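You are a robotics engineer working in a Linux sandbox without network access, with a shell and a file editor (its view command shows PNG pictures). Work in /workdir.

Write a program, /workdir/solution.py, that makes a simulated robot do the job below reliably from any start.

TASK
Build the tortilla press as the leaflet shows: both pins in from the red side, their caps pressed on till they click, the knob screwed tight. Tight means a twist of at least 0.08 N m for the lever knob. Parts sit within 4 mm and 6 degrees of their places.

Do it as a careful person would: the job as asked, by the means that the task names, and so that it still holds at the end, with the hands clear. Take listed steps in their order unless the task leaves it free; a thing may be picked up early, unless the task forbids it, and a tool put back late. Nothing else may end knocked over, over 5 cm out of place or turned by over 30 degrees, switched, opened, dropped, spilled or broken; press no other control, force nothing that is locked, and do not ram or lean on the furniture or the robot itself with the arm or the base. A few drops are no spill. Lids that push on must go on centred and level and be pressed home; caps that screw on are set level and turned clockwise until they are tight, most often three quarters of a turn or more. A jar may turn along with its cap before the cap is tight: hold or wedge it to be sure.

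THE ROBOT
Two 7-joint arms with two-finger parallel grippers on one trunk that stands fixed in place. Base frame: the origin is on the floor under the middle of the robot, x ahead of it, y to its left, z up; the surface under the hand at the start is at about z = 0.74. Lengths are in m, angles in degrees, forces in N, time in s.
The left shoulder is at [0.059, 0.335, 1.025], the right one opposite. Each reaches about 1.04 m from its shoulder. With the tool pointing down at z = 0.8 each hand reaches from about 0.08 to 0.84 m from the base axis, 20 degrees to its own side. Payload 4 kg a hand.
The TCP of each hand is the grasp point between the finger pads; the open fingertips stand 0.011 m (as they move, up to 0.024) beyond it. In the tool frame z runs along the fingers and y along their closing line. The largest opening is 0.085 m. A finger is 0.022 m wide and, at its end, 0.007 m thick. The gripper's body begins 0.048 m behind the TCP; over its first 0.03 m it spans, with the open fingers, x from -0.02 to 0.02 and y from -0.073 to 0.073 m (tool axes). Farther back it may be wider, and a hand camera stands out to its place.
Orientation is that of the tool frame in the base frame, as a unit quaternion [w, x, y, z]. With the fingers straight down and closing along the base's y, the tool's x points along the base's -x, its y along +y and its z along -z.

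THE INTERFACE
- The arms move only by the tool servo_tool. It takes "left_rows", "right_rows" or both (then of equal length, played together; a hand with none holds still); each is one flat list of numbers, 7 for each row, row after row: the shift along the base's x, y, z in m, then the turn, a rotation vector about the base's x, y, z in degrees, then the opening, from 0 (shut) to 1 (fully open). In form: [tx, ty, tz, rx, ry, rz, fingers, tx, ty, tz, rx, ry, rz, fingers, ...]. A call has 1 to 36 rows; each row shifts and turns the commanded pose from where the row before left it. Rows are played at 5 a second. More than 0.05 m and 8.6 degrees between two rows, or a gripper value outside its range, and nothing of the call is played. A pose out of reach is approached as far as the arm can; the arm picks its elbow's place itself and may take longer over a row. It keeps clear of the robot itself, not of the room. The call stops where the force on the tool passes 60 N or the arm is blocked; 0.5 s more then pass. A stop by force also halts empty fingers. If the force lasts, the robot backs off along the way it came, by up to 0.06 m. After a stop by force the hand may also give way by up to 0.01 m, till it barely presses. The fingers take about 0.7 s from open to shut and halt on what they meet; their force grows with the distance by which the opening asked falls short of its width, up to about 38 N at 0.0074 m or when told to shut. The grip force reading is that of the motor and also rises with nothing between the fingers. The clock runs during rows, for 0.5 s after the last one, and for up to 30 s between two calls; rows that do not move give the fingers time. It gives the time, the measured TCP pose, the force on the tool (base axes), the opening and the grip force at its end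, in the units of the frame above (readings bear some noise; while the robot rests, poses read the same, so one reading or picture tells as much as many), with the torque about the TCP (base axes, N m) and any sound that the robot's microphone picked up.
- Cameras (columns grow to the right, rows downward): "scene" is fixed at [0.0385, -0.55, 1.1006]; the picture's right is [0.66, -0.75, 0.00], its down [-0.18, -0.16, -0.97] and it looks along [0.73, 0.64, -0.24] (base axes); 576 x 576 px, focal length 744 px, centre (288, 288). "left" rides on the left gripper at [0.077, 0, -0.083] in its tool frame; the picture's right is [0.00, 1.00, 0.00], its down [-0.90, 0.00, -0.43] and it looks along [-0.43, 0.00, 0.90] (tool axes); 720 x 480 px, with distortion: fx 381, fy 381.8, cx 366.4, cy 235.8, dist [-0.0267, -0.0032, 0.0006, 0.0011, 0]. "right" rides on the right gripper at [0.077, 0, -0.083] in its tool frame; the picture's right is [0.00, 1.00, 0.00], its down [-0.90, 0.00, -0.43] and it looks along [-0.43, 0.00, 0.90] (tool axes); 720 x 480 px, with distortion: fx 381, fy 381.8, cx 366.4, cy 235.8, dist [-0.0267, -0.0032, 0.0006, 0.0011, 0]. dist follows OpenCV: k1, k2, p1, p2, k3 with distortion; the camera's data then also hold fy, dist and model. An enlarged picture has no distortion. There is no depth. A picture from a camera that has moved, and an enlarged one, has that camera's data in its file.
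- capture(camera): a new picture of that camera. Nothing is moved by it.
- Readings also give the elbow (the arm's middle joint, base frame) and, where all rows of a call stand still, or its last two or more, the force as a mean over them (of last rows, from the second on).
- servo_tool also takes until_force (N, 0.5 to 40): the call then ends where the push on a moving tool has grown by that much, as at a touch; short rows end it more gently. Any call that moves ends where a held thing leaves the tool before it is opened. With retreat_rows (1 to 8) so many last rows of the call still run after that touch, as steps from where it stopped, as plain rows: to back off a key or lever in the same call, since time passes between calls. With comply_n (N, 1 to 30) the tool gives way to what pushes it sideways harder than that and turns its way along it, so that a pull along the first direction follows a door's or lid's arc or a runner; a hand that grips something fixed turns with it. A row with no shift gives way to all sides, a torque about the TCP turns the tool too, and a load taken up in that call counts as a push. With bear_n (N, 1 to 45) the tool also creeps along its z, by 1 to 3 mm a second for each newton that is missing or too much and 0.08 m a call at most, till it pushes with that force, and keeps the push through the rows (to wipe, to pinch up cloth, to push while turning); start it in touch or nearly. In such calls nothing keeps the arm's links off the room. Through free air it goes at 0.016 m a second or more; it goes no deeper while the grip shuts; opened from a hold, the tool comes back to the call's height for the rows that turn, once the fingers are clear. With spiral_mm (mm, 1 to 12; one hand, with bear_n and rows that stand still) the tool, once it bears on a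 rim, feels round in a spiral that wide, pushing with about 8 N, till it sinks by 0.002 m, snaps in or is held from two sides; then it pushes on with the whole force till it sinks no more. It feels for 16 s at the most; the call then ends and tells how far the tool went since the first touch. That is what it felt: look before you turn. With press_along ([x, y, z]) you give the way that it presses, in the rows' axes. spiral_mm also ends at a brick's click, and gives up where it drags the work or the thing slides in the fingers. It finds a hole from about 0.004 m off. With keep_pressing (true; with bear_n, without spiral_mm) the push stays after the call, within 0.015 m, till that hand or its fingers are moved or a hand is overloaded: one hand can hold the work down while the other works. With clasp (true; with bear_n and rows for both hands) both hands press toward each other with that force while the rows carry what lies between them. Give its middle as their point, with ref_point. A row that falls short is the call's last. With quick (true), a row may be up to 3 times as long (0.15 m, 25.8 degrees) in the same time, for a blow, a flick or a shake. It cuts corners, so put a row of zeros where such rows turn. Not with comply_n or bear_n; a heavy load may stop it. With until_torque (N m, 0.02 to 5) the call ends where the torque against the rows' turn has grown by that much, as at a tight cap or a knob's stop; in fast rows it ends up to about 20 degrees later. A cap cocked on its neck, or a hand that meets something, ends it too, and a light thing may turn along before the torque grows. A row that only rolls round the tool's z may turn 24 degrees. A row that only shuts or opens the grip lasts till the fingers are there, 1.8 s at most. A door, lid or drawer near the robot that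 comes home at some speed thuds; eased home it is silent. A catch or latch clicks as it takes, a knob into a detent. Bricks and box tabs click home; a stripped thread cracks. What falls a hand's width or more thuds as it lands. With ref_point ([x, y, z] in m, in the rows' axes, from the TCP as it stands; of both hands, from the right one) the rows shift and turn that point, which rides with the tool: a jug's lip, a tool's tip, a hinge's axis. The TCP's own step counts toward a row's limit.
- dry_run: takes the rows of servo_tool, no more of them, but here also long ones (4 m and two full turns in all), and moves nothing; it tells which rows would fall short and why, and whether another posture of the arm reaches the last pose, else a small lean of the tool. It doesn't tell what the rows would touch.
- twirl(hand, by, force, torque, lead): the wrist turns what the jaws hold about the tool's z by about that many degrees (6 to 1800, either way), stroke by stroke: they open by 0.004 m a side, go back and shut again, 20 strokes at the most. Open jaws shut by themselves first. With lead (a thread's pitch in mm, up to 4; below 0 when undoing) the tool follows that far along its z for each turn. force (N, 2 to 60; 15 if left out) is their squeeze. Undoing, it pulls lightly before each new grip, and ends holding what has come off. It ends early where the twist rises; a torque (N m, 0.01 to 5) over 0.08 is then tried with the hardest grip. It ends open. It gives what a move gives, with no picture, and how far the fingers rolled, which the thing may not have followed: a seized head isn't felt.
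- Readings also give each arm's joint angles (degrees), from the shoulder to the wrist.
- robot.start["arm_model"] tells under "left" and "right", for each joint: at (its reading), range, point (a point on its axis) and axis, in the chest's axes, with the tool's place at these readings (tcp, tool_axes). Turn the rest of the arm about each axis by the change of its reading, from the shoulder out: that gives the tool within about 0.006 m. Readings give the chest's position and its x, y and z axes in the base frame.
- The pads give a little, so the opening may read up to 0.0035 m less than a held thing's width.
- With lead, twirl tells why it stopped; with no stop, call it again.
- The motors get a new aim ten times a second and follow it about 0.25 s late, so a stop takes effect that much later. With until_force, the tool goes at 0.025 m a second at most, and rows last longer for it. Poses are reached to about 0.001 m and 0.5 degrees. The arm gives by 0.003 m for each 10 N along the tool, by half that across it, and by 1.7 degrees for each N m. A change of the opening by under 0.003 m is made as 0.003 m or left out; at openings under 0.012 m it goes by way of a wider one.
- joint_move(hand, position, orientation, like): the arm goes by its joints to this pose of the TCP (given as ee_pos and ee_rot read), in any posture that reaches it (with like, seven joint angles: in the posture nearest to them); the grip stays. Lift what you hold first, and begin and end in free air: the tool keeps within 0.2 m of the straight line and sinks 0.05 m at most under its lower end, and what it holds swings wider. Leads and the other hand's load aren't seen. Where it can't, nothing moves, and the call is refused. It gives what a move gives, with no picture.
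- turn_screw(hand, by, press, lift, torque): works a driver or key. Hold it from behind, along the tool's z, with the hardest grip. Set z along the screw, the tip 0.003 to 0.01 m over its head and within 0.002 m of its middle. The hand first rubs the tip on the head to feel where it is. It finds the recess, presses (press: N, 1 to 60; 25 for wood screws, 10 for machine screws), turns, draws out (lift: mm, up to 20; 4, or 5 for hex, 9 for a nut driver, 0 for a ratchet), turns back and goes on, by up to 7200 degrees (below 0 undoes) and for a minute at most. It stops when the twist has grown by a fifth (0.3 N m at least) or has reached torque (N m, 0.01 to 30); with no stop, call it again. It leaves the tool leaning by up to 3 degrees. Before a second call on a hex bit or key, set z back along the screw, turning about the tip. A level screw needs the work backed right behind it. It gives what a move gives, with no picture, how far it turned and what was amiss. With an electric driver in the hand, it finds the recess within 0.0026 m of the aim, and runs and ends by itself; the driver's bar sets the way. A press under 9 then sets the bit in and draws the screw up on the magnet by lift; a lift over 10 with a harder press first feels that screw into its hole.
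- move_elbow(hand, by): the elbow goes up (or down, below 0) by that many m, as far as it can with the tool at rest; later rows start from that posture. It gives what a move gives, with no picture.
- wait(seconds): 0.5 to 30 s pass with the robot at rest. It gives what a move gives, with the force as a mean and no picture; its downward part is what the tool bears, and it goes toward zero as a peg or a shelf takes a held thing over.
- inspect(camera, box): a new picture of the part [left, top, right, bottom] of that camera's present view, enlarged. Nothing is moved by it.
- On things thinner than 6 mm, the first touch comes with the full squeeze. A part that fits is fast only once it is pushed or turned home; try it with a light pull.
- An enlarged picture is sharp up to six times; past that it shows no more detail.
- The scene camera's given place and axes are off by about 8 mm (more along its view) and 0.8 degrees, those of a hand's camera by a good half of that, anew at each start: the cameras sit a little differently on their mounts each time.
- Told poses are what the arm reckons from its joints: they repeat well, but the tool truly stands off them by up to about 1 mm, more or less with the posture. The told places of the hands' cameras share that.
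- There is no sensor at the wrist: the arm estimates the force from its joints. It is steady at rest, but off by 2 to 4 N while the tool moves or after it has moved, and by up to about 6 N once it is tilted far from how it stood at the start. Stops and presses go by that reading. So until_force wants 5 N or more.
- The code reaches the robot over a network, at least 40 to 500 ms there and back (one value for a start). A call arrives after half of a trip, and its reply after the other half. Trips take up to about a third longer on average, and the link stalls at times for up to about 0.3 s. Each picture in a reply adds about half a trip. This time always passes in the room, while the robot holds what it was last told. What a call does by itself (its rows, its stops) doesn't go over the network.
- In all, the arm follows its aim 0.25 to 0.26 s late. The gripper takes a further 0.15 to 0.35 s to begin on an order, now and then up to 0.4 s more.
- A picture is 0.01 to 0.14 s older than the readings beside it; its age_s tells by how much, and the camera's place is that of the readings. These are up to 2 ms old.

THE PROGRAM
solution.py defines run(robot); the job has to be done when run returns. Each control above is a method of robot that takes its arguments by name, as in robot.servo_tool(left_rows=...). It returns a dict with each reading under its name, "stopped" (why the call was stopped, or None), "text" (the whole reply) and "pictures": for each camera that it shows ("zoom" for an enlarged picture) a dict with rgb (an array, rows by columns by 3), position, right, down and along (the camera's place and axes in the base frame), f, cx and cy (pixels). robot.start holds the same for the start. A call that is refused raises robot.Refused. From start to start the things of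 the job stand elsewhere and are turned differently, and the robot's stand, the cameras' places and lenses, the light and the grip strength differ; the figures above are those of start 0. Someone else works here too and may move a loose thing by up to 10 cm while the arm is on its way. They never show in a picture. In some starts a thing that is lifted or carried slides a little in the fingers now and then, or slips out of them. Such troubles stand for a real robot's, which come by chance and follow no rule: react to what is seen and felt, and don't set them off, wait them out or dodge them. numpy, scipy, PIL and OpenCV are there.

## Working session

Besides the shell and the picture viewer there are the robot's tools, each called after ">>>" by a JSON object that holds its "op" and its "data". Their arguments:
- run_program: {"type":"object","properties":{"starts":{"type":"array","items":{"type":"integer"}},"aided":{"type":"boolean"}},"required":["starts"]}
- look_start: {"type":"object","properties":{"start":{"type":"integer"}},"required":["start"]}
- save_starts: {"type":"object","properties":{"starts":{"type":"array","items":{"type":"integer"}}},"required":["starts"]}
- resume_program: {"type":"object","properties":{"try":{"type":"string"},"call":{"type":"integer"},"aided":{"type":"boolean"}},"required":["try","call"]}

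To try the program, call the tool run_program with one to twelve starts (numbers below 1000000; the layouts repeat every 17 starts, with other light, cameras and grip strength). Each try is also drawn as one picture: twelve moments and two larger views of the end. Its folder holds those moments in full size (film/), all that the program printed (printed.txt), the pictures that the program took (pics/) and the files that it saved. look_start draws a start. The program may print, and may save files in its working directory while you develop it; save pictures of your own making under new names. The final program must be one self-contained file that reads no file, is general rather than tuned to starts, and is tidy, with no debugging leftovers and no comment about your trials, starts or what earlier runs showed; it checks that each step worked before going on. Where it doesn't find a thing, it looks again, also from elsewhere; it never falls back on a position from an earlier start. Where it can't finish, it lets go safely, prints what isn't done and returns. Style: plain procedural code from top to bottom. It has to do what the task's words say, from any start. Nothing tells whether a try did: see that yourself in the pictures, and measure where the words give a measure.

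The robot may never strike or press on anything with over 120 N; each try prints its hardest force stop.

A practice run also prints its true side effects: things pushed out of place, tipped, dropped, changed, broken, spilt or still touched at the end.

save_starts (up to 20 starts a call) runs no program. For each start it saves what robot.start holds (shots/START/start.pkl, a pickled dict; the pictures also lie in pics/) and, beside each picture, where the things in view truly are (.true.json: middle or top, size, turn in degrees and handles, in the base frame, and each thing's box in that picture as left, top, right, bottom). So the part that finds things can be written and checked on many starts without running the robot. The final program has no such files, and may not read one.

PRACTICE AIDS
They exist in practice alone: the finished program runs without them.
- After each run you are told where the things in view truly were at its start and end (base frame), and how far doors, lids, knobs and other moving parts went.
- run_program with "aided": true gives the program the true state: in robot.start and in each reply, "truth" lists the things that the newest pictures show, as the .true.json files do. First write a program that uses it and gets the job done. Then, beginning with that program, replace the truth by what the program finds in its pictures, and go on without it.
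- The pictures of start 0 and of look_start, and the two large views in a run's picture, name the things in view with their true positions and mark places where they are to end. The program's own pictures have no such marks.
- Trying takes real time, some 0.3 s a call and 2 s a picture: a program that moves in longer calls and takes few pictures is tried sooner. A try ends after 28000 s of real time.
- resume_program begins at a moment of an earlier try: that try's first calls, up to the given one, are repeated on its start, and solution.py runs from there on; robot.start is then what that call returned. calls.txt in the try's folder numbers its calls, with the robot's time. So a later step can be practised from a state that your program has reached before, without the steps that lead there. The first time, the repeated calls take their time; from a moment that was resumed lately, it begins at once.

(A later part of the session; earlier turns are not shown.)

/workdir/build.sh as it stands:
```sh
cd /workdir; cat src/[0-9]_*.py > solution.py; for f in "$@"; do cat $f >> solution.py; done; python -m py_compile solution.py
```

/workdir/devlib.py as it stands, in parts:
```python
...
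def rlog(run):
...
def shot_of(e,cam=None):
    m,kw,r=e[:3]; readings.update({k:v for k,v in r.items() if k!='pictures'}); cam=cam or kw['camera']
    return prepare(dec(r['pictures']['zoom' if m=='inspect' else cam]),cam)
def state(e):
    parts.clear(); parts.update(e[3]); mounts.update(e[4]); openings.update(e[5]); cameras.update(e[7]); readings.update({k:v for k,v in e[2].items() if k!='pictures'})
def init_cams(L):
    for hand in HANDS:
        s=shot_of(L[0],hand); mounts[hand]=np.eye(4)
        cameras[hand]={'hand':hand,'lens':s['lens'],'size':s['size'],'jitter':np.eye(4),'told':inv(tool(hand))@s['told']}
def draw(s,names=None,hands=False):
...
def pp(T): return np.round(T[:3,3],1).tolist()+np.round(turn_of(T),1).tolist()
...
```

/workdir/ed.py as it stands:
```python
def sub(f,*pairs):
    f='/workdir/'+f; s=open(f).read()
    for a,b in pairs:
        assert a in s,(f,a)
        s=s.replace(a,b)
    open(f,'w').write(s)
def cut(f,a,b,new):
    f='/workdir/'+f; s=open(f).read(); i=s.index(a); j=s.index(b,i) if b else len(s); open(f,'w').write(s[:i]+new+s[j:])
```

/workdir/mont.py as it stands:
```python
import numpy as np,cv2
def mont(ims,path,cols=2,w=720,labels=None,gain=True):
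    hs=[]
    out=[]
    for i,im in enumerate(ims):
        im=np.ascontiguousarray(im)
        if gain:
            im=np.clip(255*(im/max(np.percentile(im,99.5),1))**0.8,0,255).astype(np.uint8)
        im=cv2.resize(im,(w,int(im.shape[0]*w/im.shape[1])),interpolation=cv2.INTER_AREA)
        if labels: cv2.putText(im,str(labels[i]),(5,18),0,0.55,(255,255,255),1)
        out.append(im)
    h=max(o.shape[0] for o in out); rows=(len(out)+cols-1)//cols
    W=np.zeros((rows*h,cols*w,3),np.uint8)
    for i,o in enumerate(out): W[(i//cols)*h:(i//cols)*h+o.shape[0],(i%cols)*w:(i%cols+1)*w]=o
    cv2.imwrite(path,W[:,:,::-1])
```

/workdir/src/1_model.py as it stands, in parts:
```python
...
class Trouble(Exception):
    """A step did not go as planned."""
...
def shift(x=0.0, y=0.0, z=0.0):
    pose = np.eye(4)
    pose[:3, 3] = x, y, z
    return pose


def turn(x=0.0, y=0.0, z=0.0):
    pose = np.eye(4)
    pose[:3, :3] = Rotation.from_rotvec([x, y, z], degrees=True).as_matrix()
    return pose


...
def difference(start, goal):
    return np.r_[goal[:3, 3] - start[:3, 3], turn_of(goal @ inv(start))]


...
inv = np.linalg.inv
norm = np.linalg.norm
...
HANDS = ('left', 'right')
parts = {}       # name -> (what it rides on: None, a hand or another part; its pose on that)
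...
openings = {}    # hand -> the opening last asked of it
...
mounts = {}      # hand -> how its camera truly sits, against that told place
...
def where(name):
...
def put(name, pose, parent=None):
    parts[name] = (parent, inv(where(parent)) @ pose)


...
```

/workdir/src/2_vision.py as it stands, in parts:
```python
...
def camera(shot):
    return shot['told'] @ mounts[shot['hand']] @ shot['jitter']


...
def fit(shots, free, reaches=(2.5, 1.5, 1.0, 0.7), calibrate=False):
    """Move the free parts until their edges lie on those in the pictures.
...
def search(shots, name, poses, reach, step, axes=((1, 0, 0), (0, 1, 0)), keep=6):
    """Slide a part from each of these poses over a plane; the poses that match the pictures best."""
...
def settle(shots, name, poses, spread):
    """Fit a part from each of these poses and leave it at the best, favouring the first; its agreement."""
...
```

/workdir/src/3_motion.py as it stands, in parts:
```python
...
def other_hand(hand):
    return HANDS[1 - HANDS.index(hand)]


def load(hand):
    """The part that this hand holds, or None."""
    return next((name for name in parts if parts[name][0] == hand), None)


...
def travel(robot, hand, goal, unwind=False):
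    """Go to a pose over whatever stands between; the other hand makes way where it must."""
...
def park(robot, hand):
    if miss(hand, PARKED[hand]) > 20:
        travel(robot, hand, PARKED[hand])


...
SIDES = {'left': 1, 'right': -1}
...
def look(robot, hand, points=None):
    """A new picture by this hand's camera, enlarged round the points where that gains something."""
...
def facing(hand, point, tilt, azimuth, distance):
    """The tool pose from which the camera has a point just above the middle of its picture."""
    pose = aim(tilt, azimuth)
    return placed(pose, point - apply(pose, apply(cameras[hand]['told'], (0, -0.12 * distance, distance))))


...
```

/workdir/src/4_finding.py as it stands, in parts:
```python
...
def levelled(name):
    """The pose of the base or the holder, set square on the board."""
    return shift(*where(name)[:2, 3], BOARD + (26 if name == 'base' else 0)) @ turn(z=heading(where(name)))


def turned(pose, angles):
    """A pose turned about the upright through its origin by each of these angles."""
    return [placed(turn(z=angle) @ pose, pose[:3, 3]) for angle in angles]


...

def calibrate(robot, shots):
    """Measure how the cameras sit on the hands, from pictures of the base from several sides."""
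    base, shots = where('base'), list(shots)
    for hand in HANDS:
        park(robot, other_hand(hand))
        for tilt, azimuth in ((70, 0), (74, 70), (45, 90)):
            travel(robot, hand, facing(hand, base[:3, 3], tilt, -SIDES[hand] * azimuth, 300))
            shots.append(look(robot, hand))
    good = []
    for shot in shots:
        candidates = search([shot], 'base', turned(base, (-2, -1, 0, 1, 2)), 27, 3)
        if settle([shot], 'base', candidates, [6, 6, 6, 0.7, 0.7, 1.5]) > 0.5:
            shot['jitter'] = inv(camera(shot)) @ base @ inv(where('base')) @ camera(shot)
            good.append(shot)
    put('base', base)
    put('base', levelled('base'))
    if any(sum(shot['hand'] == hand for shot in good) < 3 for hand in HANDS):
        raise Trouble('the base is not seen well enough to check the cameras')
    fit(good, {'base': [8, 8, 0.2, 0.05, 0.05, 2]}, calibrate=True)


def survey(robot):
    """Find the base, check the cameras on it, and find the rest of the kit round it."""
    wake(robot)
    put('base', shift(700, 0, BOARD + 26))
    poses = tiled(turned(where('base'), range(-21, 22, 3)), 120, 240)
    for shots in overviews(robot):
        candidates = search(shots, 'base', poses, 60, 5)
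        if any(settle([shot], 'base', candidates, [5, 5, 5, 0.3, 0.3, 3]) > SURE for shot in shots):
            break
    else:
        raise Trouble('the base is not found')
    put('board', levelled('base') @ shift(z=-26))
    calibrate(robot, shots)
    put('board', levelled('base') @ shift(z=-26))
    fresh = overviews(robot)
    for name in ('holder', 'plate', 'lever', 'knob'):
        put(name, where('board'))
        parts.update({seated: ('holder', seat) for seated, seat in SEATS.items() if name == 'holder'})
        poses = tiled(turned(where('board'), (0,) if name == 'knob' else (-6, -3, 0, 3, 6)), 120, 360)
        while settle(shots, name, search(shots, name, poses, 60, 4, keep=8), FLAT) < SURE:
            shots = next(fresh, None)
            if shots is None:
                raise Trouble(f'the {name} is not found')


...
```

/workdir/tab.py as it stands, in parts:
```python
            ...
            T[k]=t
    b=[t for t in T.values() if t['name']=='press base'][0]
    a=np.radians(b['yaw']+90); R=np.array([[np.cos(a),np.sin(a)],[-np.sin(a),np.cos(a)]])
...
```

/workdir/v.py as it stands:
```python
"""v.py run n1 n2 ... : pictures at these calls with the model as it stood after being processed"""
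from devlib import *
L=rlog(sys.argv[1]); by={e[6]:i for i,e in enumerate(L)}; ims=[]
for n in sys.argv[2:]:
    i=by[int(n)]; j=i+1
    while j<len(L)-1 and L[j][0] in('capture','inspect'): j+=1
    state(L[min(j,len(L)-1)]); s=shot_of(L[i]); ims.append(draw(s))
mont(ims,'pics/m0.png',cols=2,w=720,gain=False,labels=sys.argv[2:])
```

```bash
cd /workdir && for s in 2 3; do awk '/== mount short post 1/{f=1} f' runs/015_start$s/dev.txt | cut -c1-120 | grep -v "inspect\|capture" | head -48; echo; done
```

```text
== mount short post 1 after call 32
  [33] 93s r [709.2, -57.7, 925.6] F[-0.3, -0.7, 1.5] w52.1
  [34] 100s r [715.3, -131.0, 925.8] F[1.3, -1.0, 2.0] w52.4 q[33, 38, 16, 90, 15, 19, -37]
  [35] 101s r [715.2, -130.8, 861.8] F[1.7, -1.6, 2.6] w52.4
    settle holder 0.99 at [676.5, -179.3, 748.1, 0.0, 0.0, -0.6]
    settle short post 1 0.94 at [721.9, -129.8, 770.1, 0.0, 0.0, 0.6]
  [37] 103s r [714.8, -130.0, 850.9] F[1.4, -0.8, 2.2] w52.4
  [38] 105s r [714.8, -130.7, 812.4] F[1.3, -0.7, 2.0] w52.1
    feel left 0.9
    settle holder 0.94 at [676.4, -179.3, 747.9, 0.0, 0.0, -0.7]
    settle short post 1 0.94 at [721.8, -129.9, 770.0, 0.0, 0.0, 1.0]
  [40] 108s r [714.9, -130.6, 812.9] F[1.4, -0.7, 1.9] w31.9
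  [41] 109s r [714.8, -130.2, 837.2] F[1.0, -2.0, 2.0] w31.9
  [42] 113s r [724.5, 166.3, 851.6] F[1.1, -0.9, 1.7] w31.9 q[54, 68, 25, 41, 7, 47, -53]
  [43] 114s l [420.1, 499.9, 999.3] F[2.6, 3.0, -0.3] w85.3
  [44] 118s l [656.8, 296.3, 998.8] F[3.2, 1.2, -1.4] w85.3 q[-63, 74, -78, 93, -6, 33, 88]
  [45] 120s l [657.0, 296.1, 854.1] F[0.2, 4.4, -1.0] w85.3
    settle base 0.94 at [709.1, 70.6, 773.6, 0.1, -0.0, -0.5]
    settle base 0.96 at [709.2, 70.4, 773.4, 0.1, -0.0, -0.5]
    settle short post 1 0.93 inhand [2.1, 0.1, -0.1, 0.0, -2.1, -0.5]
  [49] 123s r [724.2, 168.0, 849.5] F[1.8, -0.8, 0.1] w31.9
  [50] 124s r [724.5, 168.1, 842.1] F[1.9, -1.4, 1.5] w31.9
    settle base 0.91 at [709.1, 70.5, 773.6, 0.0, -0.0, -0.6]
    settle short post 1 0.87 inhand [3.8, 0.2, -0.5, 0.1, -5.0, -0.9]
  [53] 127s r [724.0, 168.1, 840.2] F[2.0, -1.4, 2.0] w31.9
  [54] 128s r [723.8, 168.2, 835.8] F[1.5, -0.5, 2.3] w31.9
  [55] 129s r [724.1, 168.0, 833.1] F[1.7, -1.0, 3.4] w31.9 stopped in row 4 (right hand): the force on the tool changed
  [56] 131s r [724.0, 168.3, 833.1] F[1.9, -0.9, 2.2] w31.9 stopped in row 4 (right hand): the force on the tool changed
    feel left 16.6
  [57] 132s r [723.5, 167.3, 853.0] F[2.3, -0.2, 0.4] w31.9
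  [58] 134s r [724.0, 167.7, 853.6] F[1.6, -0.8, 1.7] w31.9
    settle base 0.95 at [709.2, 70.6, 773.5, 0.1, -0.0, -0.5]
    settle base 0.95 at [709.2, 70.4, 773.3, 0.1, -0.0, -0.5]
    settle short post 1 0.88 inhand [3.7, 0.1, -0.6, -0.0, -5.9, -0.7]
  [62] 137s r [724.3, 168.1, 849.6] F[1.9, -1.3, 2.0] w31.9
  [63] 138s r [723.4, 168.1, 844.4] F[2.0, -0.5, 1.1] w31.9
    settle base 0.91 at [709.1, 70.4, 773.5, 0.1, -0.0, -0.6]
    settle short post 1 0.86 inhand [3.4, -0.1, -1.1, -0.0, -5.8, -0.7]
  [66] 140s r [724.6, 168.2, 840.1] F[1.9, 0.5, 1.2] w31.9
  [67] 141s r [724.6, 168.2, 836.8] F[1.5, -0.9, 1.7] w31.9
  [68] 143s r [724.8, 168.7, 833.3] F[1.6, -1.4, 1.1] w31.9 stopped in row 4 (right hand): the force on the tool changed
  [69] 145s r [725.6, 168.1, 823.8] F[3.0, -2.5, 3.2] w31.9 stopped in row 4 (right hand): the force on the tool changed
  [70] 146s r [725.8, 168.0, 823.8] F[3.8, -4.4, 8.4] w31.9
    feel left 6.7
  [71] 147s r [722.2, 169.0, 847.5] F[2.9, -2.3, -3.3] w31.9
  [72] 149s r [724.0, 168.5, 853.0] F[0.8, -1.5, -3.7] w31.9
    settle base 0.59 at [707.7, 67.7, 774.0, 0.0, 0.0, -0.6]
    settle base 0.6 at [707.7, 74.8, 773.9, 0.0, 0.0, -0.5]

== mount short post 1 after call 32
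  [33] 80s r [708.0, -62.5, 934.6] F[-0.4, -1.7, 0.1] w52.5
  [34] 86s r [720.0, -134.2, 935.0] F[-0.8, -1.6, 0.2] w52.5 q[31, 37, 14, 89, 16, 20, -35]
  [35] 87s r [719.0, -134.6, 861.6] F[-0.2, -2.1, -0.1] w52.1
    settle holder 0.85 at [684.1, -185.5, 748.1, -0.0, 0.0, 0.3]
    settle short post 1 0.96 at [729.0, -135.0, 770.1, -0.0, -0.0, 0.3]
  [37] 88s r [721.6, -134.0, 851.0] F[0.9, -0.3, -0.2] w52.5
  [38] 90s r [722.0, -134.5, 812.3] F[1.7, -2.1, 0.0] w52.1
    feel left 0.7
    settle holder 0.74 at [685.1, -185.8, 747.8, -0.0, 0.1, 0.3]
    settle short post 1 0.95 at [730.0, -135.4, 769.8, -0.0, -0.1, 0.2]
  [40] 93s r [722.1, -135.8, 813.0] F[0.3, -3.5, 1.7] w32.0
  [41] 94s r [721.4, -134.9, 836.1] F[0.7, -1.3, -1.1] w32.0
  [42] 97s r [720.1, 161.2, 853.1] F[0.3, -0.5, -1.8] w32.0 q[54, 66, 24, 45, 8, 44, -53]
  [43] 98s l [419.8, 499.3, 999.4] F[-0.7, -0.1, 0.8] w85.1
  [44] 102s l [653.0, 290.9, 999.8] F[-3.1, 0.2, 0.7] w85.1 q[-63, 74, -78, 94, -5, 32, 88]
  [45] 104s l [653.1, 290.3, 854.3] F[-3.0, 1.6, 0.5] w85.1
    settle base 0.92 at [707.4, 63.7, 774.0, -0.0, 0.0, 0.2]
    settle base 0.85 at [707.4, 63.5, 773.8, -0.0, 0.0, 0.2]
    settle short post 1 0.77 inhand [-6.2, -0.0, -2.9, 0.1, 8.0, 0.0]
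  [49] 106s r [721.3, 162.7, 850.9] F[-0.1, -3.0, -0.6] w32.0
  [50] 107s r [719.6, 162.6, 844.4] F[0.9, -1.7, 0.4] w32.0
    settle base 0.9 at [707.5, 63.5, 773.8, -0.0, 0.0, 0.2]
    settle short post 1 0.8 inhand [-6.1, -0.1, -3.4, 0.2, 8.2, -0.1]
  [53] 108s r [720.4, 162.4, 841.8] F[-0.3, -1.3, 0.7] w32.0
  [54] 109s r [720.6, 162.3, 837.9] F[0.5, -2.0, -0.1] w32.0
  [55] 111s r [720.3, 162.7, 832.7] F[0.3, -1.7, 1.1] w32.0 stopped in row 4 (right hand): the force on the tool changed
  [56] 112s r [720.6, 162.9, 832.7] F[0.6, -2.3, 0.3] w32.0 stopped in row 3 (right hand): the force on the tool changed
    feel left 13.9
  [57] 114s r [719.6, 162.0, 856.1] F[0.7, -1.9, -0.7] w32.0
  [58] 116s r [721.1, 162.4, 856.3] F[1.7, -2.1, -0.4] w32.0
    settle base 0.91 at [707.4, 63.7, 774.0, -0.0, 0.0, 0.2]
    settle base 0.88 at [707.5, 63.6, 773.8, -0.0, 0.0, 0.2]
    settle short post 1 0.83 inhand [-6.2, 0.0, -2.9, 0.3, 7.7, -0.0]
  [62] 118s r [719.5, 163.0, 850.5] F[0.6, -2.5, -1.1] w32.0
  [63] 119s r [720.4, 162.3, 845.0] F[0.3, -2.7, -0.5] w32.0
    settle base 0.91 at [707.5, 63.5, 773.8, -0.0, 0.0, 0.2]
    settle short post 1 0.84 inhand [-5.9, 0.0, -3.0, 0.5, 8.0, -0.0]
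  [66] 121s r [720.6, 162.4, 841.4] F[0.2, -2.7, -1.0] w32.0
  [67] 122s r [720.3, 161.7, 836.7] F[-0.1, -1.1, 0.2] w32.0
  [68] 123s r [720.6, 161.0, 830.4] F[-0.5, -1.6, -0.4] w32.0 stopped in row 4 (right hand): the force on the tool chang
  [69] 124s r [720.6, 160.8, 824.5] F[1.0, -4.2, 1.6] w32.0 stopped in row 3 (right hand): the force on the tool changed
  [70] 126s r [720.6, 161.1, 824.5] F[1.1, -5.0, 1.6] w32.0 stopped in row 2 (right hand): the force on the tool changed
    feel left 7.1
  [71] 127s r [719.0, 163.4, 854.3] F[0.3, -2.2, -1.3] w32.0
  [72] 129s r [720.7, 161.5, 854.2] F[0.4, -0.6, -1.3] w32.0
    settle base 0.92 at [707.4, 63.9, 774.0, -0.0, 0.0, 0.2]
    settle base 0.88 at [707.5, 63.7, 773.8, -0.0, 0.0, 0.2]
```

```bash
cd /workdir && for s in 2 3; do head -50 runs/015_start$s/dev.txt | cut -c1-150 | grep settle | head -14; done; python - <<'E'
from devlib import *
for r in ('015_start2','015_start3'):
    L=rlog(r)
    e=[e for e in L if e[6]==33][0]; state(e)
    print(r,pp(where('base')),{h:pp(mounts[h]) for h in HANDS})
    print([(e[6],e[1]['camera']) for e in L[:33] if e[0] in('capture','inspect')])
E
```

```text
    settle base 1.0 at [709.2, 72.5, 767.3, 0.2, 0.0, -0.1]
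    settle base 1.0 at [709.1, 72.5, 767.6, 0.4, -0.0, -0.1]
    settle base 1.0 at [712.2, 68.8, 775.0, 0.1, -0.3, 0.4]
    settle base 0.97 at [712.1, 72.7, 769.2, 0.3, 0.4, 0.1]
    settle base 0.97 at [713.8, 69.0, 769.3, 0.4, -0.1, 0.1]
    settle base 0.91 at [713.0, 69.3, 768.7, 0.3, -0.1, 0.0]
    settle base 0.77 at [713.4, 65.5, 776.1, -0.2, -0.8, 0.3]
    settle base 0.51 at [712.3, 93.8, 766.3, 0.8, -0.2, -0.2]
    settle base 0.87 at [711.5, 70.7, 779.2, 0.5, -0.5, 0.2]
    settle holder 0.87 at [677.0, -180.5, 748.0, -0.0, 0.0, -0.8]
    settle plate 0.82 at [726.8, 308.3, 747.8, -0.0, 0.0, -0.6]
    settle lever 0.85 at [701.9, 78.3, 748.0, -0.0, 0.0, -1.8]
    settle knob 0.88 at [578.7, -46.4, 748.2, 0.0, 0.0, -0.5]
    settle base 0.93 at [708.9, 66.5, 776.6, 0.1, -0.0, 0.1]
    settle base 0.91 at [708.8, 66.6, 776.9, 0.3, 0.0, 0.2]
    settle base 0.77 at [705.6, 56.4, 770.7, 0.4, -0.3, -0.2]
    settle base 0.94 at [704.5, 66.1, 777.2, 0.4, 0.0, 0.5]
    settle base 0.91 at [709.4, 67.7, 777.0, -0.1, -0.2, 0.4]
    settle base 0.88 at [711.4, 65.1, 778.6, -0.2, -0.3, 0.2]
    settle base 0.59 at [694.8, 50.9, 777.8, 0.2, 0.9, 0.3]
    settle base 0.7 at [712.8, 50.4, 770.5, 1.3, 0.3, 0.4]
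    settle base 0.73 at [713.3, 62.2, 773.6, 0.8, -0.4, -0.1]
    settle holder 0.83 at [682.3, -184.2, 747.5, -0.0, 0.1, 0.3]
    settle plate 0.86 at [721.3, 303.2, 748.2, 0.0, 0.0, 0.2]
    settle lever 0.82 at [586.9, 274.3, 747.9, 0.0, 0.0, 0.3]
    settle knob 0.9 at [577.7, -52.5, 748.0, 0.0, 0.0, 0.2]
015_start2 [710.1, 68.3, 774.1, 0.0, 0.0, -0.5] {'left': [0.7, -0.5, -4.6, 0.2, 0.4, 0.4], 'right': [1.1, 5.2, 2.7, -0.3, -0.5, 1.0]}
[(3, 'left'), (4, 'right'), (9, 'left'), (13, 'left'), (17, 'left'), (24, 'right'), (28, 'right'), (32, 'right')]
015_start3 [707.6, 63.5, 773.9, -0.0, 0.0, 0.2] {'left': [1.1, -0.1, 4.6, -0.1, 0.4, -0.0], 'right': [-6.5, -5.3, -2.0, -0.2, -0.0, -0.2]}
[(3, 'left'), (4, 'right'), (9, 'left'), (13, 'left'), (17, 'left'), (24, 'right'), (28, 'right'), (32, 'right')]
```

```bash
cd /workdir && python - <<'E'
from devlib import *
ims=[]
for r in ('015_start2','015_start3'):
    L=rlog(r); by={e[6]:e for e in L}
    for n in (24,28,32):
        state(by[33]); s=shot_of(by[n]); ims.append(draw(s,['base']))
mont(ims,'pics/m0.png',cols=3,w=600,gain=False)
E
```

```text
(no output)
```

View /workdir/pics/m0.png

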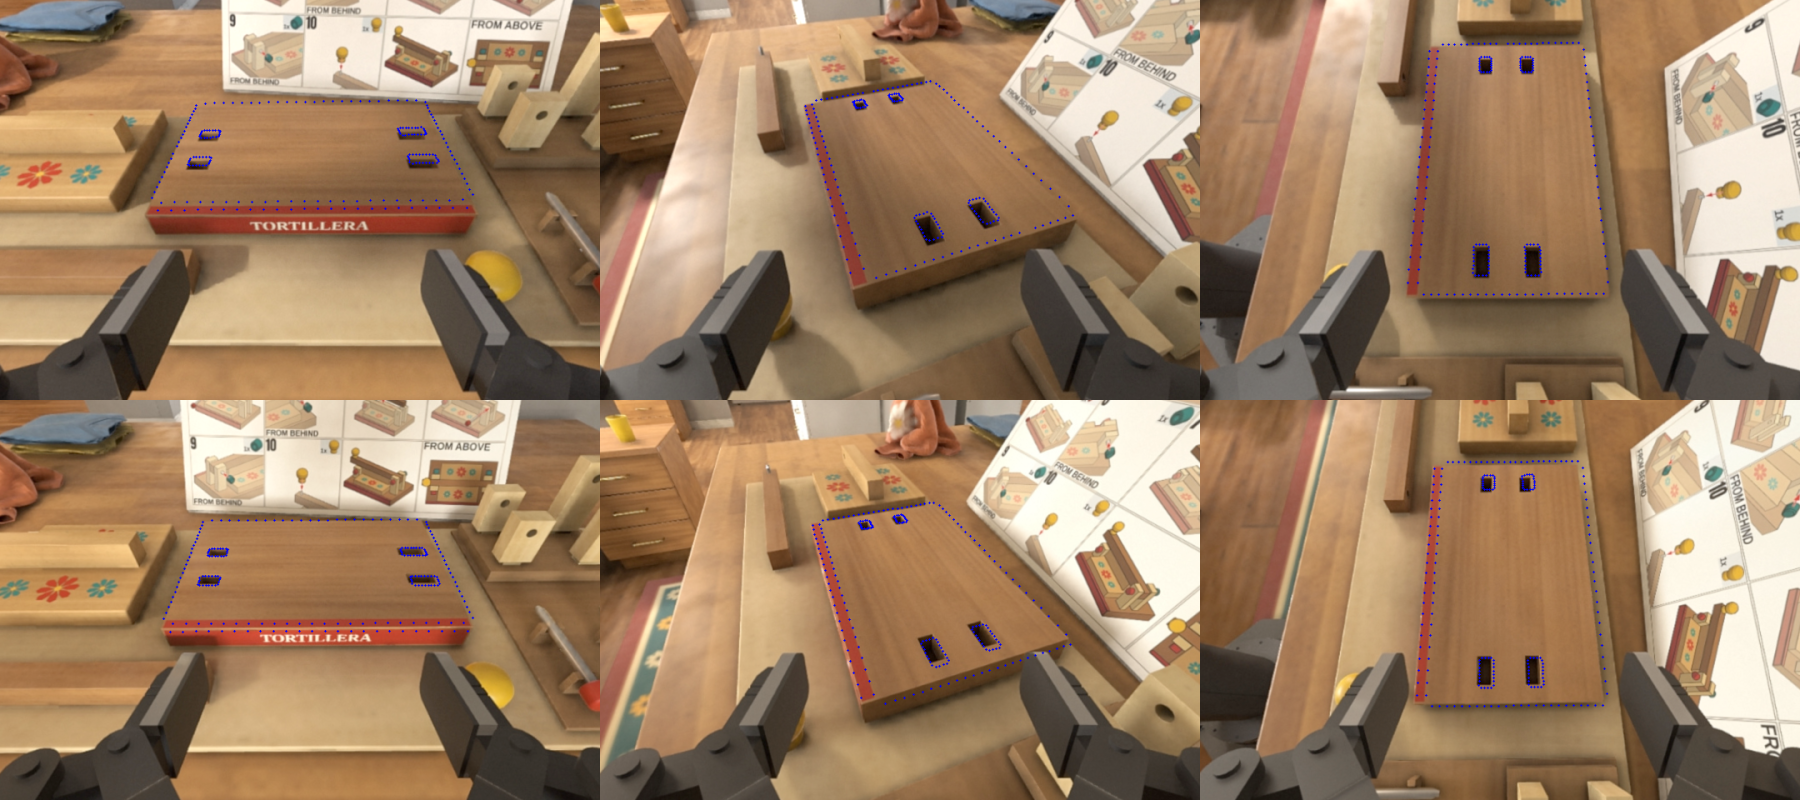

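```bash
cd /workdir && cat > t_cal.py <<'E'
from devlib import *
import re
def solve(shots,base):
    good=[]; sc=[]
    for shot in shots:
        put('base',base)
        poses=[shift(z=z)@p for p in turned(base,(-2,-1,0,1,2)) for z in (-8,-4,0,4,8)]
        settle([shot],'base',search([shot],'base',poses,27,3),[6,6,6,.7,.7,1.5])
        s=settle([shot],'base',[where('base')],[6,6,6,.7,.7,1.5]); sc.append(round(s,2))
        if s>0.8:
            shot['jitter']=inv(camera(shot))@base@inv(where('base'))@camera(shot); good.append(shot)
    put('base',base); put('base',levelled('base'))
    fit(good,{'base':[8,8,ZS,.05,.05,2]},calibrate=True)
    return sc,good
ZS=float(sys.argv[1])
for r in sys.argv[2:]:
    L=rlog(r); parts.clear(); init_cams(L); openings.update(left=85,right=85)
    st=int(re.search(r'start(\d+)',glob.glob(f'runs/{r}*')[0]).group(1))
    t=json.load(open(glob.glob(f'shots/{st%17}/pics/*scene.true.json')[0])); b=[x for x in t['things'] if x['name']=='press base'][0]
    tb=shift(b['centre'][0]*1000,b['centre'][1]*1000,774)@turn(z=b['yaw']+90)
    shots=[shot_of(e) for e in L if e[0]=='capture'][:8]
    t0=time.time(); sc,good=solve(shots,shift(3,-4)@tb)
    print(r,sc,np.round(difference(tb,where('base'))[[0,1,2,5]],1).tolist(),{h[0]:pp(mounts[h]) for h in HANDS},'jit',np.round([norm(s['jitter'][:3,3]) for s in good],1).tolist(),round(time.time()-t0,1))
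E
(python t_cal.py 0.2 011_start0 011_start2 011_start3 011_start4 011_start5 011_start6 > a.txt &  python t_cal.py 0.2 011_start7 011_start8 013 014 015_start2 015_start3 > b.txt; wait); cat a.txt b.txt
```

```text
011_start0 [0.94, 0.91, 0.99, 0.97, 0.99, 0.95, 0.9, 0.88] [0.1, 0.3, -0.0, -0.3] {'l': [-0.9, 2.5, -2.2, 0.6, 0.5, -0.1], 'r': [5.9, -1.2, 3.7, -0.1, 0.9, 0.3]} jit [0.4, 0.2, 0.3, 0.2, 0.5, 0.2, 0.3, 0.3] 3.8
011_start2 [0.97, 0.97, 0.97, 0.95, 0.93, 0.93, 0.96, 0.87] [0.2, -0.4, -0.0, -0.1] {'l': [1.1, -0.7, -4.7, 0.2, 0.4, -0.0], 'r': [0.8, 1.6, 3.4, -0.4, -0.5, 0.4]} jit [0.4, 0.3, 0.2, 0.1, 0.4, 0.0, 0.1, 0.3] 2.8
011_start3 [0.91, 0.98, 0.94, 0.92, 0.92, 0.94, 0.92, 0.92] [0.6, 0.3, -0.0, 0.1] {'l': [0.6, -1.3, 5.1, -0.2, 0.6, 0.1], 'r': [-4.1, 0.2, -7.9, 0.5, 0.0, 0.1]} jit [0.2, 0.2, 0.3, 0.2, 0.5, 0.4, 0.3, 0.3] 2.4
011_start4 [0.82, 0.92, 0.9, 0.91, 0.89, 0.95, 0.92, 0.87] [1.1, -0.4, -0.1, 0.1] {'l': [-4.2, -0.6, -4.8, -0.2, -0.3, 0.4], 'r': [-0.5, 3.9, -2.7, -0.2, 0.4, -0.3]} jit [0.4, 0.4, 0.3, 0.6, 0.6, 0.5, 0.3, 0.4] 2.4
011_start5 [0.9, 0.89, 0.98, 0.92, 0.96, 0.91, 0.89, 0.95] [0.2, -0.4, -0.1, 0.0] {'l': [-0.2, -5.7, -2.0, -0.6, 0.4, -0.0], 'r': [-1.8, 1.1, -5.4, 0.3, 0.7, -0.0]} jit [0.5, 0.1, 0.3, 0.4, 0.6, 0.3, 0.2, 0.2] 2.9
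011_start6 [0.86, 0.98, 0.95, 0.91, 0.94, 0.97, 0.98, 0.93] [0.3, -0.7, -0.0, -0.1] {'l': [-2.5, 2.6, 7.2, 0.2, -0.0, -0.3], 'r': [0.3, 2.1, 0.2, -0.1, -0.5, 0.3]} jit [0.5, 0.3, 0.1, 0.1, 0.4, 0.1, 0.2, 0.3] 2.3
011_start7 [0.77, 0.94, 0.91, 0.78, 0.88, 0.91, 0.91, 0.88] [0.4, -0.9, -0.0, -0.2] {'l': [0.8, -2.2, -1.3, -0.1, -0.0, -0.6], 'r': [-1.4, 4.0, 7.3, 0.2, -0.2, -0.5]} jit [0.3, 0.3, 0.3, 0.1, 0.1, 0.2] 3.6
011_start8 [0.82, 0.85, 0.93, 0.81, 0.93, 0.94, 0.89, 0.9] [-0.3, -0.9, -0.1, 0.0] {'l': [-0.7, 4.5, 0.4, 0.0, -0.3, 0.0], 'r': [-5.5, 0.8, -7.4, -0.1, 0.1, 0.1]} jit [0.6, 0.4, 0.4, 0.5, 0.4, 0.7, 0.5, 0.7] 2.6
013 [0.97, 0.96, 0.96, 0.97, 0.94, 0.93, 0.87, 0.91] [0.2, -0.5, -0.1, -0.0] {'l': [1.5, -0.1, -4.6, 0.3, 0.3, -0.1], 'r': [1.2, 1.7, 3.6, -0.4, -0.5, 0.3]} jit [0.4, 0.4, 0.1, 0.6, 0.3, 0.2, 0.2, 0.4] 2.6
014 [0.97, 1.0, 0.97, 0.97, 0.94, 0.95, 0.85, 0.97] [0.4, -0.4, -0.1, -0.0] {'l': [1.3, -0.2, -4.7, 0.3, 0.3, -0.0], 'r': [1.1, 1.6, 3.6, -0.3, -0.5, 0.3]} jit [0.4, 0.5, 0.3, 0.6, 0.4, 0.2, 0.3, 0.4] 2.4
015_start2 [1.0, 0.98, 0.97, 0.98, 0.92, 0.98, 0.85, 0.86] [0.5, -0.5, -0.0, -0.1] {'l': [1.1, -0.5, -4.5, 0.3, 0.4, -0.0], 'r': [1.0, 1.6, 3.7, -0.3, -0.5, 0.4]} jit [0.4, 0.3, 0.3, 0.5, 0.3, 0.2, 0.1, 0.4] 2.7
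015_start3 [0.91, 0.85, 0.94, 0.9, 0.87, 0.93, 0.93, 0.87] [0.3, 0.6, -0.0, 0.1] {'l': [0.9, -0.9, 5.1, -0.1, 0.5, 0.1], 'r': [-4.3, 0.1, -7.7, 0.5, 0.0, 0.1]} jit [0.4, 0.4, 0.2, 0.4, 0.4, 0.5, 0.3, 0.5] 2.1
```

```bash
cd /workdir && python - <<'E'
from ed import *
cut('src/4_finding.py','def calibrate(','def survey(','''def calibrate(robot, shots):
    """Measure how the cameras sit on the hands, from pictures of the base from several sides."""
    base, shots = levelled('base'), list(shots)
    for hand in HANDS:
        park(robot, other_hand(hand))
        for tilt, azimuth in ((70, 0), (74, 70), (45, 90)):
            travel(robot, hand, facing(hand, base[:3, 3], tilt, -SIDES[hand] * azimuth, 300))
            shots.append(look(robot, hand))
    poses = [shift(z=z) @ pose for pose in turned(base, (-2, -1, 0, 1, 2)) for z in (-9, -4.5, 0, 4.5, 9)]
    spread, good = [6, 6, 6, 0.7, 0.7, 1.5], []
    for shot in shots:
        settle([shot], 'base', search([shot], 'base', poses, 30, 3), spread)
        if settle([shot], 'base', [where('base')], spread) > 0.72:
            shot['jitter'] = inv(camera(shot)) @ base @ inv(where('base')) @ camera(shot)
            good.append(shot)
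    put('base', base)
    if any(sum(shot['hand'] == hand for shot in good) < 3 for hand in HANDS):
        raise Trouble('the base is not seen well enough to check the cameras')
    fit(good, {'base': [8, 8, 0.2, 0.05, 0.05, 2]}, calibrate=True)
    if any(norm(shot['jitter'][:3, 3]) > 1.6 for shot in good):
        raise Trouble('the pictures of the base do not agree')


''')
E
sh build.sh dev.py
```

```text
(no output)
```

>>> {"op": "run_program", "data": {"starts": [2,3]}}

```text
start 2: the program ran to its end; ended at 322 s after 196 calls; force stops 0; side effects: none; picture: runs/016_start2/film.png
truly, at the start (base frame, m): press base middle [0.71, 0.07, 0.761], turned -90.0 degrees; short press post middle [0.78, -0.13, 0.785], turned -90.0 degrees; short press post middle [0.725, -0.13, 0.785], turned -90.0 degrees; tall press post middle [0.78, -0.21, 0.8], turned -90.0 degrees; tall press post middle [0.725, -0.21, 0.8], turned -90.0 degrees; press plate middle [0.725, 0.326, 0.772], turned -90.0 degrees; press lever middle [0.59, 0.282, 0.766], turned -90.0 degrees; hinge pin middle [0.61, -0.121, 0.77], turned -90.0 degrees; hinge pin middle [0.61, -0.176, 0.77], turned -90.0 degrees; pin cap middle [0.649, -0.241, 0.768], turned -90.0 degrees; pin cap middle [0.584, -0.241, 0.768], turned -90.0 degrees; lever knob middle [0.58, -0.045, 0.766], turned -90.0 degrees; press kit board middle [0.68, 0.07, 0.744], turned -90.0 degrees; parts holder middle [0.68, -0.18, 0.76], turned -90.0 degrees
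truly, at the end (base frame, m): press base middle [0.71, 0.07, 0.761], turned -90.0 degrees; short press post middle [0.689, 0.168, 0.789], turned -90.0 degrees; short press post middle [0.732, 0.168, 0.79], turned -90.0 degrees; tall press post middle [0.689, -0.028, 0.804], turned -89.0 degrees; tall press post middle [0.731, -0.028, 0.804], turned -90.0 degrees; press plate middle [0.711, 0.092, 0.798], turned -90.0 degrees; press lever middle [0.59, 0.282, 0.766], turned -90.0 degrees; hinge pin middle [0.708, 0.169, 0.808], turned -90.0 degrees; hinge pin middle [0.61, -0.176, 0.77], turned -90.0 degrees; pin cap middle [0.649, -0.241, 0.768], turned -90.0 degrees; pin cap middle [0.584, -0.241, 0.768], turned -90.0 degrees; lever knob middle [0.58, -0.045, 0.766], turned -90.0 degrees; press kit board middle [0.68, 0.07, 0.744], turned -90.0 degrees; press leaflet middle [0.957, -0.031, 0.873], turned -97.0 degrees; parts holder middle [0.68, -0.18, 0.76], turned -90.0 degrees; orange t-shirt middle [0.907, 0.555, 0.773], its own corners (two of the hem, then the upper outer ends) [[0.941, 0.457, 0.743], [0.947, 0.545, 0.741], [0.981, 0.622, 0.744], [0.813, 0.519, 0.741]], the middle of its top edge [0.867, 0.648, 0.751], 23% lying open
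e 1183, in mount
    raise Trouble(f'the {name} is not in its place')
<run_path>.Trouble: the pin 1 is not in its place

start 3: the program ran to its end; ended at 319 s after 232 calls; force stops 0; side effects: none; picture: runs/016_start3/film.png
truly, at the start (base frame, m): press base middle [0.708, 0.062, 0.761], turned -90.0 degrees; short press post middle [0.779, -0.138, 0.785], turned -90.0 degrees; short press post middle [0.724, -0.138, 0.785], turned -90.0 degrees; tall press post middle [0.779, -0.218, 0.8], turned -90.0 degrees; tall press post middle [0.724, -0.218, 0.8], turned -90.0 degrees; press plate middle [0.723, 0.318, 0.772], turned -90.0 degrees; press lever middle [0.588, 0.273, 0.766], turned -90.0 degrees; hinge pin middle [0.609, -0.129, 0.77], turned -90.0 degrees; hinge pin middle [0.609, -0.184, 0.77], turned -90.0 degrees; pin cap middle [0.648, -0.249, 0.768], turned -90.0 degrees; pin cap middle [0.583, -0.249, 0.768], turned -90.0 degrees; lever knob middle [0.578, -0.054, 0.766], turned -90.0 degrees; press kit board middle [0.678, 0.062, 0.744], turned -90.0 degrees; parts holder middle [0.679, -0.188, 0.76], turned -90.0 degrees
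truly, at the end (base frame, m): press base middle [0.709, 0.062, 0.761], turned -90.0 degrees; short press post middle [0.688, 0.161, 0.79], turned -91.0 degrees; short press post middle [0.731, 0.16, 0.79], turned -90.0 degrees; tall press post middle [0.687, -0.036, 0.804], turned -90.0 degrees; tall press post middle [0.73, -0.036, 0.804], turned -89.0 degrees; press plate middle [0.71, 0.084, 0.798], turned -91.0 degrees; press lever middle [0.588, 0.273, 0.766], turned -90.0 degrees; hinge pin middle [0.708, 0.161, 0.808], turned -92.0 degrees; hinge pin middle [0.609, -0.184, 0.77], turned -90.0 degrees; pin cap middle [0.648, -0.249, 0.768], turned -90.0 degrees; pin cap middle [0.583, -0.249, 0.768], turned -90.0 degrees; lever knob middle [0.578, -0.053, 0.766], turned -90.0 degrees; press kit board middle [0.678, 0.062, 0.744], turned -90.0 degrees; press leaflet middle [0.944, 0.019, 0.873], turned -94.0 degrees; parts holder middle [0.679, -0.188, 0.76], turned -90.0 degrees; orange t-shirt middle [0.907, 0.555, 0.773], its own corners (two of the hem, then the upper outer ends) [[0.941, 0.457, 0.743], [0.947, 0.545, 0.741], [0.981, 0.622, 0.744], [0.813, 0.519, 0.741]], the middle of its top edge [0.867, 0.648, 0.751], 23% lying open
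e 1183, in mount
    raise Trouble(f'the {name} is not in its place')
<run_path>.Trouble: the pin 1 is not in its place
```

```bash
cd /workdir && grep -n "feel left\|==\|off \[" runs/016_start3/dev.txt | cut -c1-100 | head -60; awk '/== mount pin 1/{f=1} f' runs/016_start2/dev.txt | cut -c1-120 | grep -v "^ *File\|~~\|\^\^" | tail -42
```

```text
54:== mount short post 1 after call 32
63:    feel left 1.2
89:    feel left 17.2
107:    feel left 1.0
114:    settle short post 1 1.0 off [-0.5, 0.2, 0.3, 0.1, 0.2, 0.1]
115:== mount short post 2 after call 72
122:    feel left 1.7
146:    feel left 1.0
153:    settle short post 2 0.99 off [-0.3, 0.1, -0.0, 0.6, 0.4, -0.3]
154:== mount tall post 1 after call 96
161:    feel left 0.8
184:    feel left 0.8
191:    settle tall post 1 1.0 off [0.1, 0.8, 0.4, -0.1, 0.1, 0.1]
192:== mount tall post 2 after call 119
199:    feel left 1.0
222:    feel left 1.5
229:    settle tall post 2 1.0 off [-0.3, 0.5, 0.5, -0.0, 0.0, 0.2]
230:== mount plate after call 142
238:    feel left 1.7
263:    feel left 0.4
265:    feel left 0.9
267:    feel left 0.5
274:    settle plate 0.85 off [-0.6, -1.5, -0.2, -0.2, 0.4, -0.1]
275:== mount pin 1 after call 172
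284:    feel left 1.2
309:    feel left 0.6
314:    feel left 2.0
334:    feel left 0.8
338:    feel left 0.9
342:    feel left 0.5
346:    feel left 0.3
378:    dlog('== mount', name, 'after call', robot.n); _mount(robot, name)
    settle base 0.91 at [709.8, 69.9, 773.7, 0.0, -0.0, -0.1]
  [178] inspect right
    settle base 0.9 at [710.1, 69.5, 773.5, -0.0, -0.0, -0.1]
    settle pin 1 0.95 inhand [-0.8, -0.1, -1.3, 0.1, 0.2, 0.0]
  [179] 304s r [568.6, 168.1, 823.2] F[0.2, -1.1, 1.8] w20.1
  [180] 306s r [573.9, 167.7, 824.1] F[0.3, -2.3, 2.2] w20.1
  [181] inspect left
  [182] inspect right
    settle base 0.91 at [710.1, 69.5, 773.4, -0.0, -0.0, -0.1]
    settle pin 1 0.91 inhand [-0.5, -0.3, -1.4, 0.0, -0.1, -0.0]
  [183] 308s r [578.5, 169.0, 823.8] F[0.4, -1.5, 1.7] w19.5
  [184] 309s r [582.3, 169.2, 825.4] F[0.2, -1.1, 0.7] w19.5
  [185] 311s r [597.4, 168.7, 824.4] F[0.7, -0.6, 1.8] w19.5
    feel left 0.4
  [186] inspect left
    settle base 0.94 at [710.1, 69.7, 773.5, -0.0, -0.0, -0.1]
  [187] 313s r [615.1, 167.8, 825.3] F[1.1, -1.5, 1.4] w19.5
    feel left 0.6
  [188] inspect left
    settle base 0.95 at [709.8, 70.2, 773.8, -0.0, -0.0, -0.2]
  [189] 315s r [637.5, 169.3, 825.0] F[0.4, -1.3, 0.9] w19.5
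    feel left 0.8
  [190] inspect left
    settle base 0.89 at [710.0, 70.5, 773.9, 0.0, -0.0, -0.0]
  [191] 318s r [658.0, 168.9, 825.4] F[0.3, 0.2, 0.8] w19.5
    feel left 0.3
  [192] inspect left
    settle base 0.78 at [709.8, 71.0, 774.4, 0.0, -0.0, -0.1]
  [193] 320s r [658.0, 168.9, 825.9] F[0.4, 0.5, 1.1] w36.3
  [194] 321s r [653.5, 168.8, 872.8] F[0.7, -0.9, 1.2] w36.3
  [195] inspect left
  [196] inspect right
    settle base 0.7 at [709.9, 70.9, 774.3, 0.0, -0.1, -0.1]
    settle base 0.72 at [709.8, 70.8, 774.3, 0.0, 0.0, -0.1]
    settle pin 1 0.77 off [2.2, -0.9, -1.5, 0.1, 1.0, 0.3]
Traceback (most recent call last):
<run_path>.Trouble: the pin 1 is not in its place
```

```bash
cd /workdir && sed -n 66,107p runs/016_start3/dev.txt | cut -c1-110 | grep -v "inspect\|capture"; sed -n 296,372p runs/016_start3/dev.txt | cut -c1-110 | grep -v "inspect\|capture";  python v.py 016_start2 181 192 195 196
```

```text
    settle short post 1 1.0 at [724.7, -138.0, 769.8, 0.0, 0.0, 0.1]
  [40] 92s r [716.5, -137.2, 812.2] F[1.5, -2.6, 0.3] w32.3
  [41] 94s r [717.1, -137.7, 836.1] F[0.2, -1.2, -0.3] w32.3
  [42] 97s r [721.8, 160.4, 851.6] F[-0.2, 0.0, -1.3] w32.3 q[54, 66, 25, 45, 7, 44, -53]
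  [43] 98s l [419.6, 499.2, 999.2] F[-0.1, -0.2, 0.0] w85.1
  [44] 102s l [654.3, 290.3, 999.4] F[-3.4, 0.4, 1.0] w85.1 q[-63, 74, -78, 94, -6, 31, 88]
  [45] 104s l [654.3, 289.5, 853.2] F[-2.5, 0.5, 2.4] w85.1
    settle base 0.89 at [707.7, 62.7, 774.1, -0.0, 0.0, 0.2]
    settle base 0.86 at [707.5, 62.5, 774.0, -0.0, 0.0, 0.2]
    settle short post 1 0.9 inhand [-0.8, 0.3, 0.3, -0.0, 1.4, -0.5]
  [49] 106s r [721.1, 159.7, 846.7] F[0.4, -1.6, 0.8] w32.0
  [50] 107s r [721.6, 159.0, 841.5] F[0.0, -0.9, -0.4] w32.0
    settle base 0.92 at [707.6, 62.6, 774.0, -0.0, 0.0, 0.2]
    settle short post 1 0.94 inhand [-1.7, 0.8, 0.5, -0.2, 2.9, -0.6]
  [53] 109s r [720.3, 159.4, 837.3] F[-0.1, -0.6, 0.9] w32.0
  [54] 110s r [720.9, 159.1, 833.6] F[0.1, -0.3, -1.1] w32.0
  [55] 111s r [722.2, 159.4, 831.4] F[0.5, -1.9, 0.2] w32.0 stopped in row 3 (right hand): the force on the to
  [56] 112s r [721.5, 159.2, 831.5] F[0.7, -1.7, 0.8] w32.0 stopped in row 3 (right hand): the force on the to
    feel left 17.2
  [57] 113s r [720.9, 158.8, 851.6] F[-0.4, -1.2, -0.8] w32.0
  [58] 116s r [721.6, 159.5, 851.2] F[1.5, -0.5, -1.2] w32.0
    settle base 0.94 at [707.5, 62.7, 774.0, -0.0, 0.0, 0.2]
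    settle base 0.87 at [707.5, 62.6, 774.0, -0.0, 0.0, 0.2]
    settle short post 1 0.98 inhand [-1.6, 1.2, 1.1, -0.3, 1.9, -0.7]
  [62] 117s r [720.4, 158.6, 847.8] F[0.5, -0.8, 0.0] w32.0
  [63] 118s r [722.1, 160.3, 841.1] F[0.5, -2.1, -0.4] w32.0
    settle base 0.9 at [707.5, 62.7, 773.9, -0.0, 0.0, 0.2]
    settle short post 1 0.94 inhand [-1.7, 1.1, 1.0, -0.2, 3.0, -0.4]
  [66] 120s r [720.8, 160.0, 838.6] F[0.1, -1.5, -0.8] w32.0
  [67] 121s r [722.0, 159.4, 834.6] F[-0.2, -1.5, -0.3] w32.0
  [68] 122s r [721.1, 159.7, 815.8] F[-0.1, -1.9, 2.1] w32.0
    feel left 1.0
    settle base 0.92 at [707.7, 62.5, 773.8, -0.0, 0.1, 0.2]
    settle base 0.9 at [707.7, 62.8, 774.0, -0.1, 0.1, 0.2]
    settle pin 1 0.89 inhand [0.1, -0.0, -1.1, -0.2, -0.0, -0.0]
  [189] 274s r [565.7, 161.0, 825.5] F[-1.5, -1.9, -1.1] w19.5
  [190] 275s r [572.0, 160.4, 825.9] F[-0.7, -0.3, -0.3] w19.5
    settle base 0.91 at [707.8, 62.7, 774.0, -0.1, 0.1, 0.2]
    settle pin 1 0.88 inhand [0.4, -0.6, -1.1, -0.0, -0.1, -0.0]
  [193] 277s r [575.7, 160.4, 825.3] F[0.3, -1.3, -1.4] w19.5
  [194] 278s r [579.1, 161.2, 825.2] F[-0.4, -1.7, -0.5] w19.5
  [195] 279s r [594.5, 160.4, 826.0] F[-0.6, -1.8, -0.4] w19.5
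    feel left 0.6
    settle base 0.89 at [707.8, 62.8, 774.0, -0.1, 0.1, 0.2]
  [197] 281s r [604.6, 162.2, 825.8] F[-0.3, -1.0, -2.0] w19.5 stopped in row 4 (right hand): the force on the
  [198] 282s r [611.8, 159.6, 827.0] F[-1.2, -0.8, -2.6] w19.5
    feel left 2.0
    settle base 0.82 at [709.2, 62.9, 774.2, 0.0, 0.0, -0.7]
  [200] 285s r [565.2, 163.5, 825.4] F[0.4, -0.4, -0.7] w19.5
  [201] 287s r [565.2, 163.6, 826.2] F[1.1, -0.7, 0.0] w19.5
    settle base 0.81 at [708.6, 62.8, 773.9, 0.0, -0.0, -0.2]
    settle base 0.71 at [708.3, 63.2, 774.1, -0.0, -0.0, -0.1]
    settle pin 1 0.92 inhand [0.5, -0.5, -1.2, -0.2, 0.1, -0.0]
  [205] 289s r [567.0, 161.6, 825.9] F[-0.4, -0.4, -0.7] w19.5
  [206] 290s r [572.7, 161.2, 824.9] F[-0.9, -0.2, -0.2] w19.5
    settle base 0.72 at [708.4, 63.2, 774.1, -0.0, -0.0, -0.0]
    settle pin 1 0.89 inhand [0.5, -0.5, -1.4, -0.3, -0.1, -0.0]
  [209] 292s r [577.1, 161.2, 826.1] F[-1.1, -0.6, -0.1] w19.5
  [210] 292s r [580.9, 162.4, 824.8] F[-1.3, -1.8, -1.3] w19.5
  [211] 294s r [596.4, 161.1, 826.2] F[0.6, -1.8, -0.5] w19.5
    feel left 0.8
    settle base 0.72 at [708.3, 63.5, 774.2, -0.0, -0.0, -0.1]
  [213] 295s r [611.9, 161.5, 826.2] F[-0.7, -3.3, -0.2] w19.5
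    feel left 0.9
    settle base 0.7 at [708.4, 63.4, 774.2, -0.0, 0.0, 0.1]
  [215] 297s r [635.4, 162.3, 826.4] F[-1.0, -1.8, -0.1] w19.5
    feel left 0.5
    settle base 0.68 at [708.2, 63.7, 774.2, 0.0, 0.0, -0.1]
  [217] 299s r [655.9, 162.3, 826.1] F[-1.8, -4.0, -1.4] w19.5
    feel left 0.3
    settle base 0.59 at [708.3, 63.8, 774.3, 0.0, -0.0, -0.1]
    settle base 0.59 at [708.3, 63.8, 774.3, 0.0, -0.0, -0.1]
  [219] 301s r [656.5, 163.1, 826.0] F[-0.4, -2.0, -1.3] w36.3
  [220] 303s r [650.2, 163.0, 872.8] F[0.6, -0.7, -2.4] w36.3
    settle base 0.57 at [708.3, 63.7, 774.4, -0.0, -0.0, -0.1]
    settle base 0.57 at [708.3, 63.7, 774.4, -0.0, -0.0, -0.1]
  [223] 306s l [586.5, 288.5, 894.6] F[-2.7, 2.2, -0.1] w85.1
  [224] 308s l [669.2, 305.6, 894.4] F[-3.8, 0.8, 0.7] w85.1 q[-55, 94, -86, 72, 18, 58, 86]
  [225] 309s l [669.5, 307.3, 854.9] F[-3.5, 0.4, 0.5] w85.1
    settle base 0.6 at [708.9, 64.2, 774.4, 0.0, -0.0, 0.1]
    settle base 0.6 at [709.0, 64.2, 774.4, 0.0, -0.0, 0.1]
  [228] 312s l [668.9, 306.4, 895.6] F[-3.7, 0.5, -0.2] w85.1
  [229] 317s l [602.4, 267.2, 895.0] F[-2.7, 0.9, 0.6] w85.1 q[-60, 69, -54, 121, 68, -26, 16]
  [230] 318s l [602.1, 267.3, 854.5] F[-3.0, 1.0, 0.1] w85.1
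    settle base 0.54 at [708.4, 64.2, 774.4, -0.0, -0.0, -0.0]
    settle base 0.58 at [708.3, 64.4, 774.5, 0.0, -0.0, 0.0]
Traceback (most recent call last):
  File "solution.py", line 1242, in run
    else: _run(robot)
```

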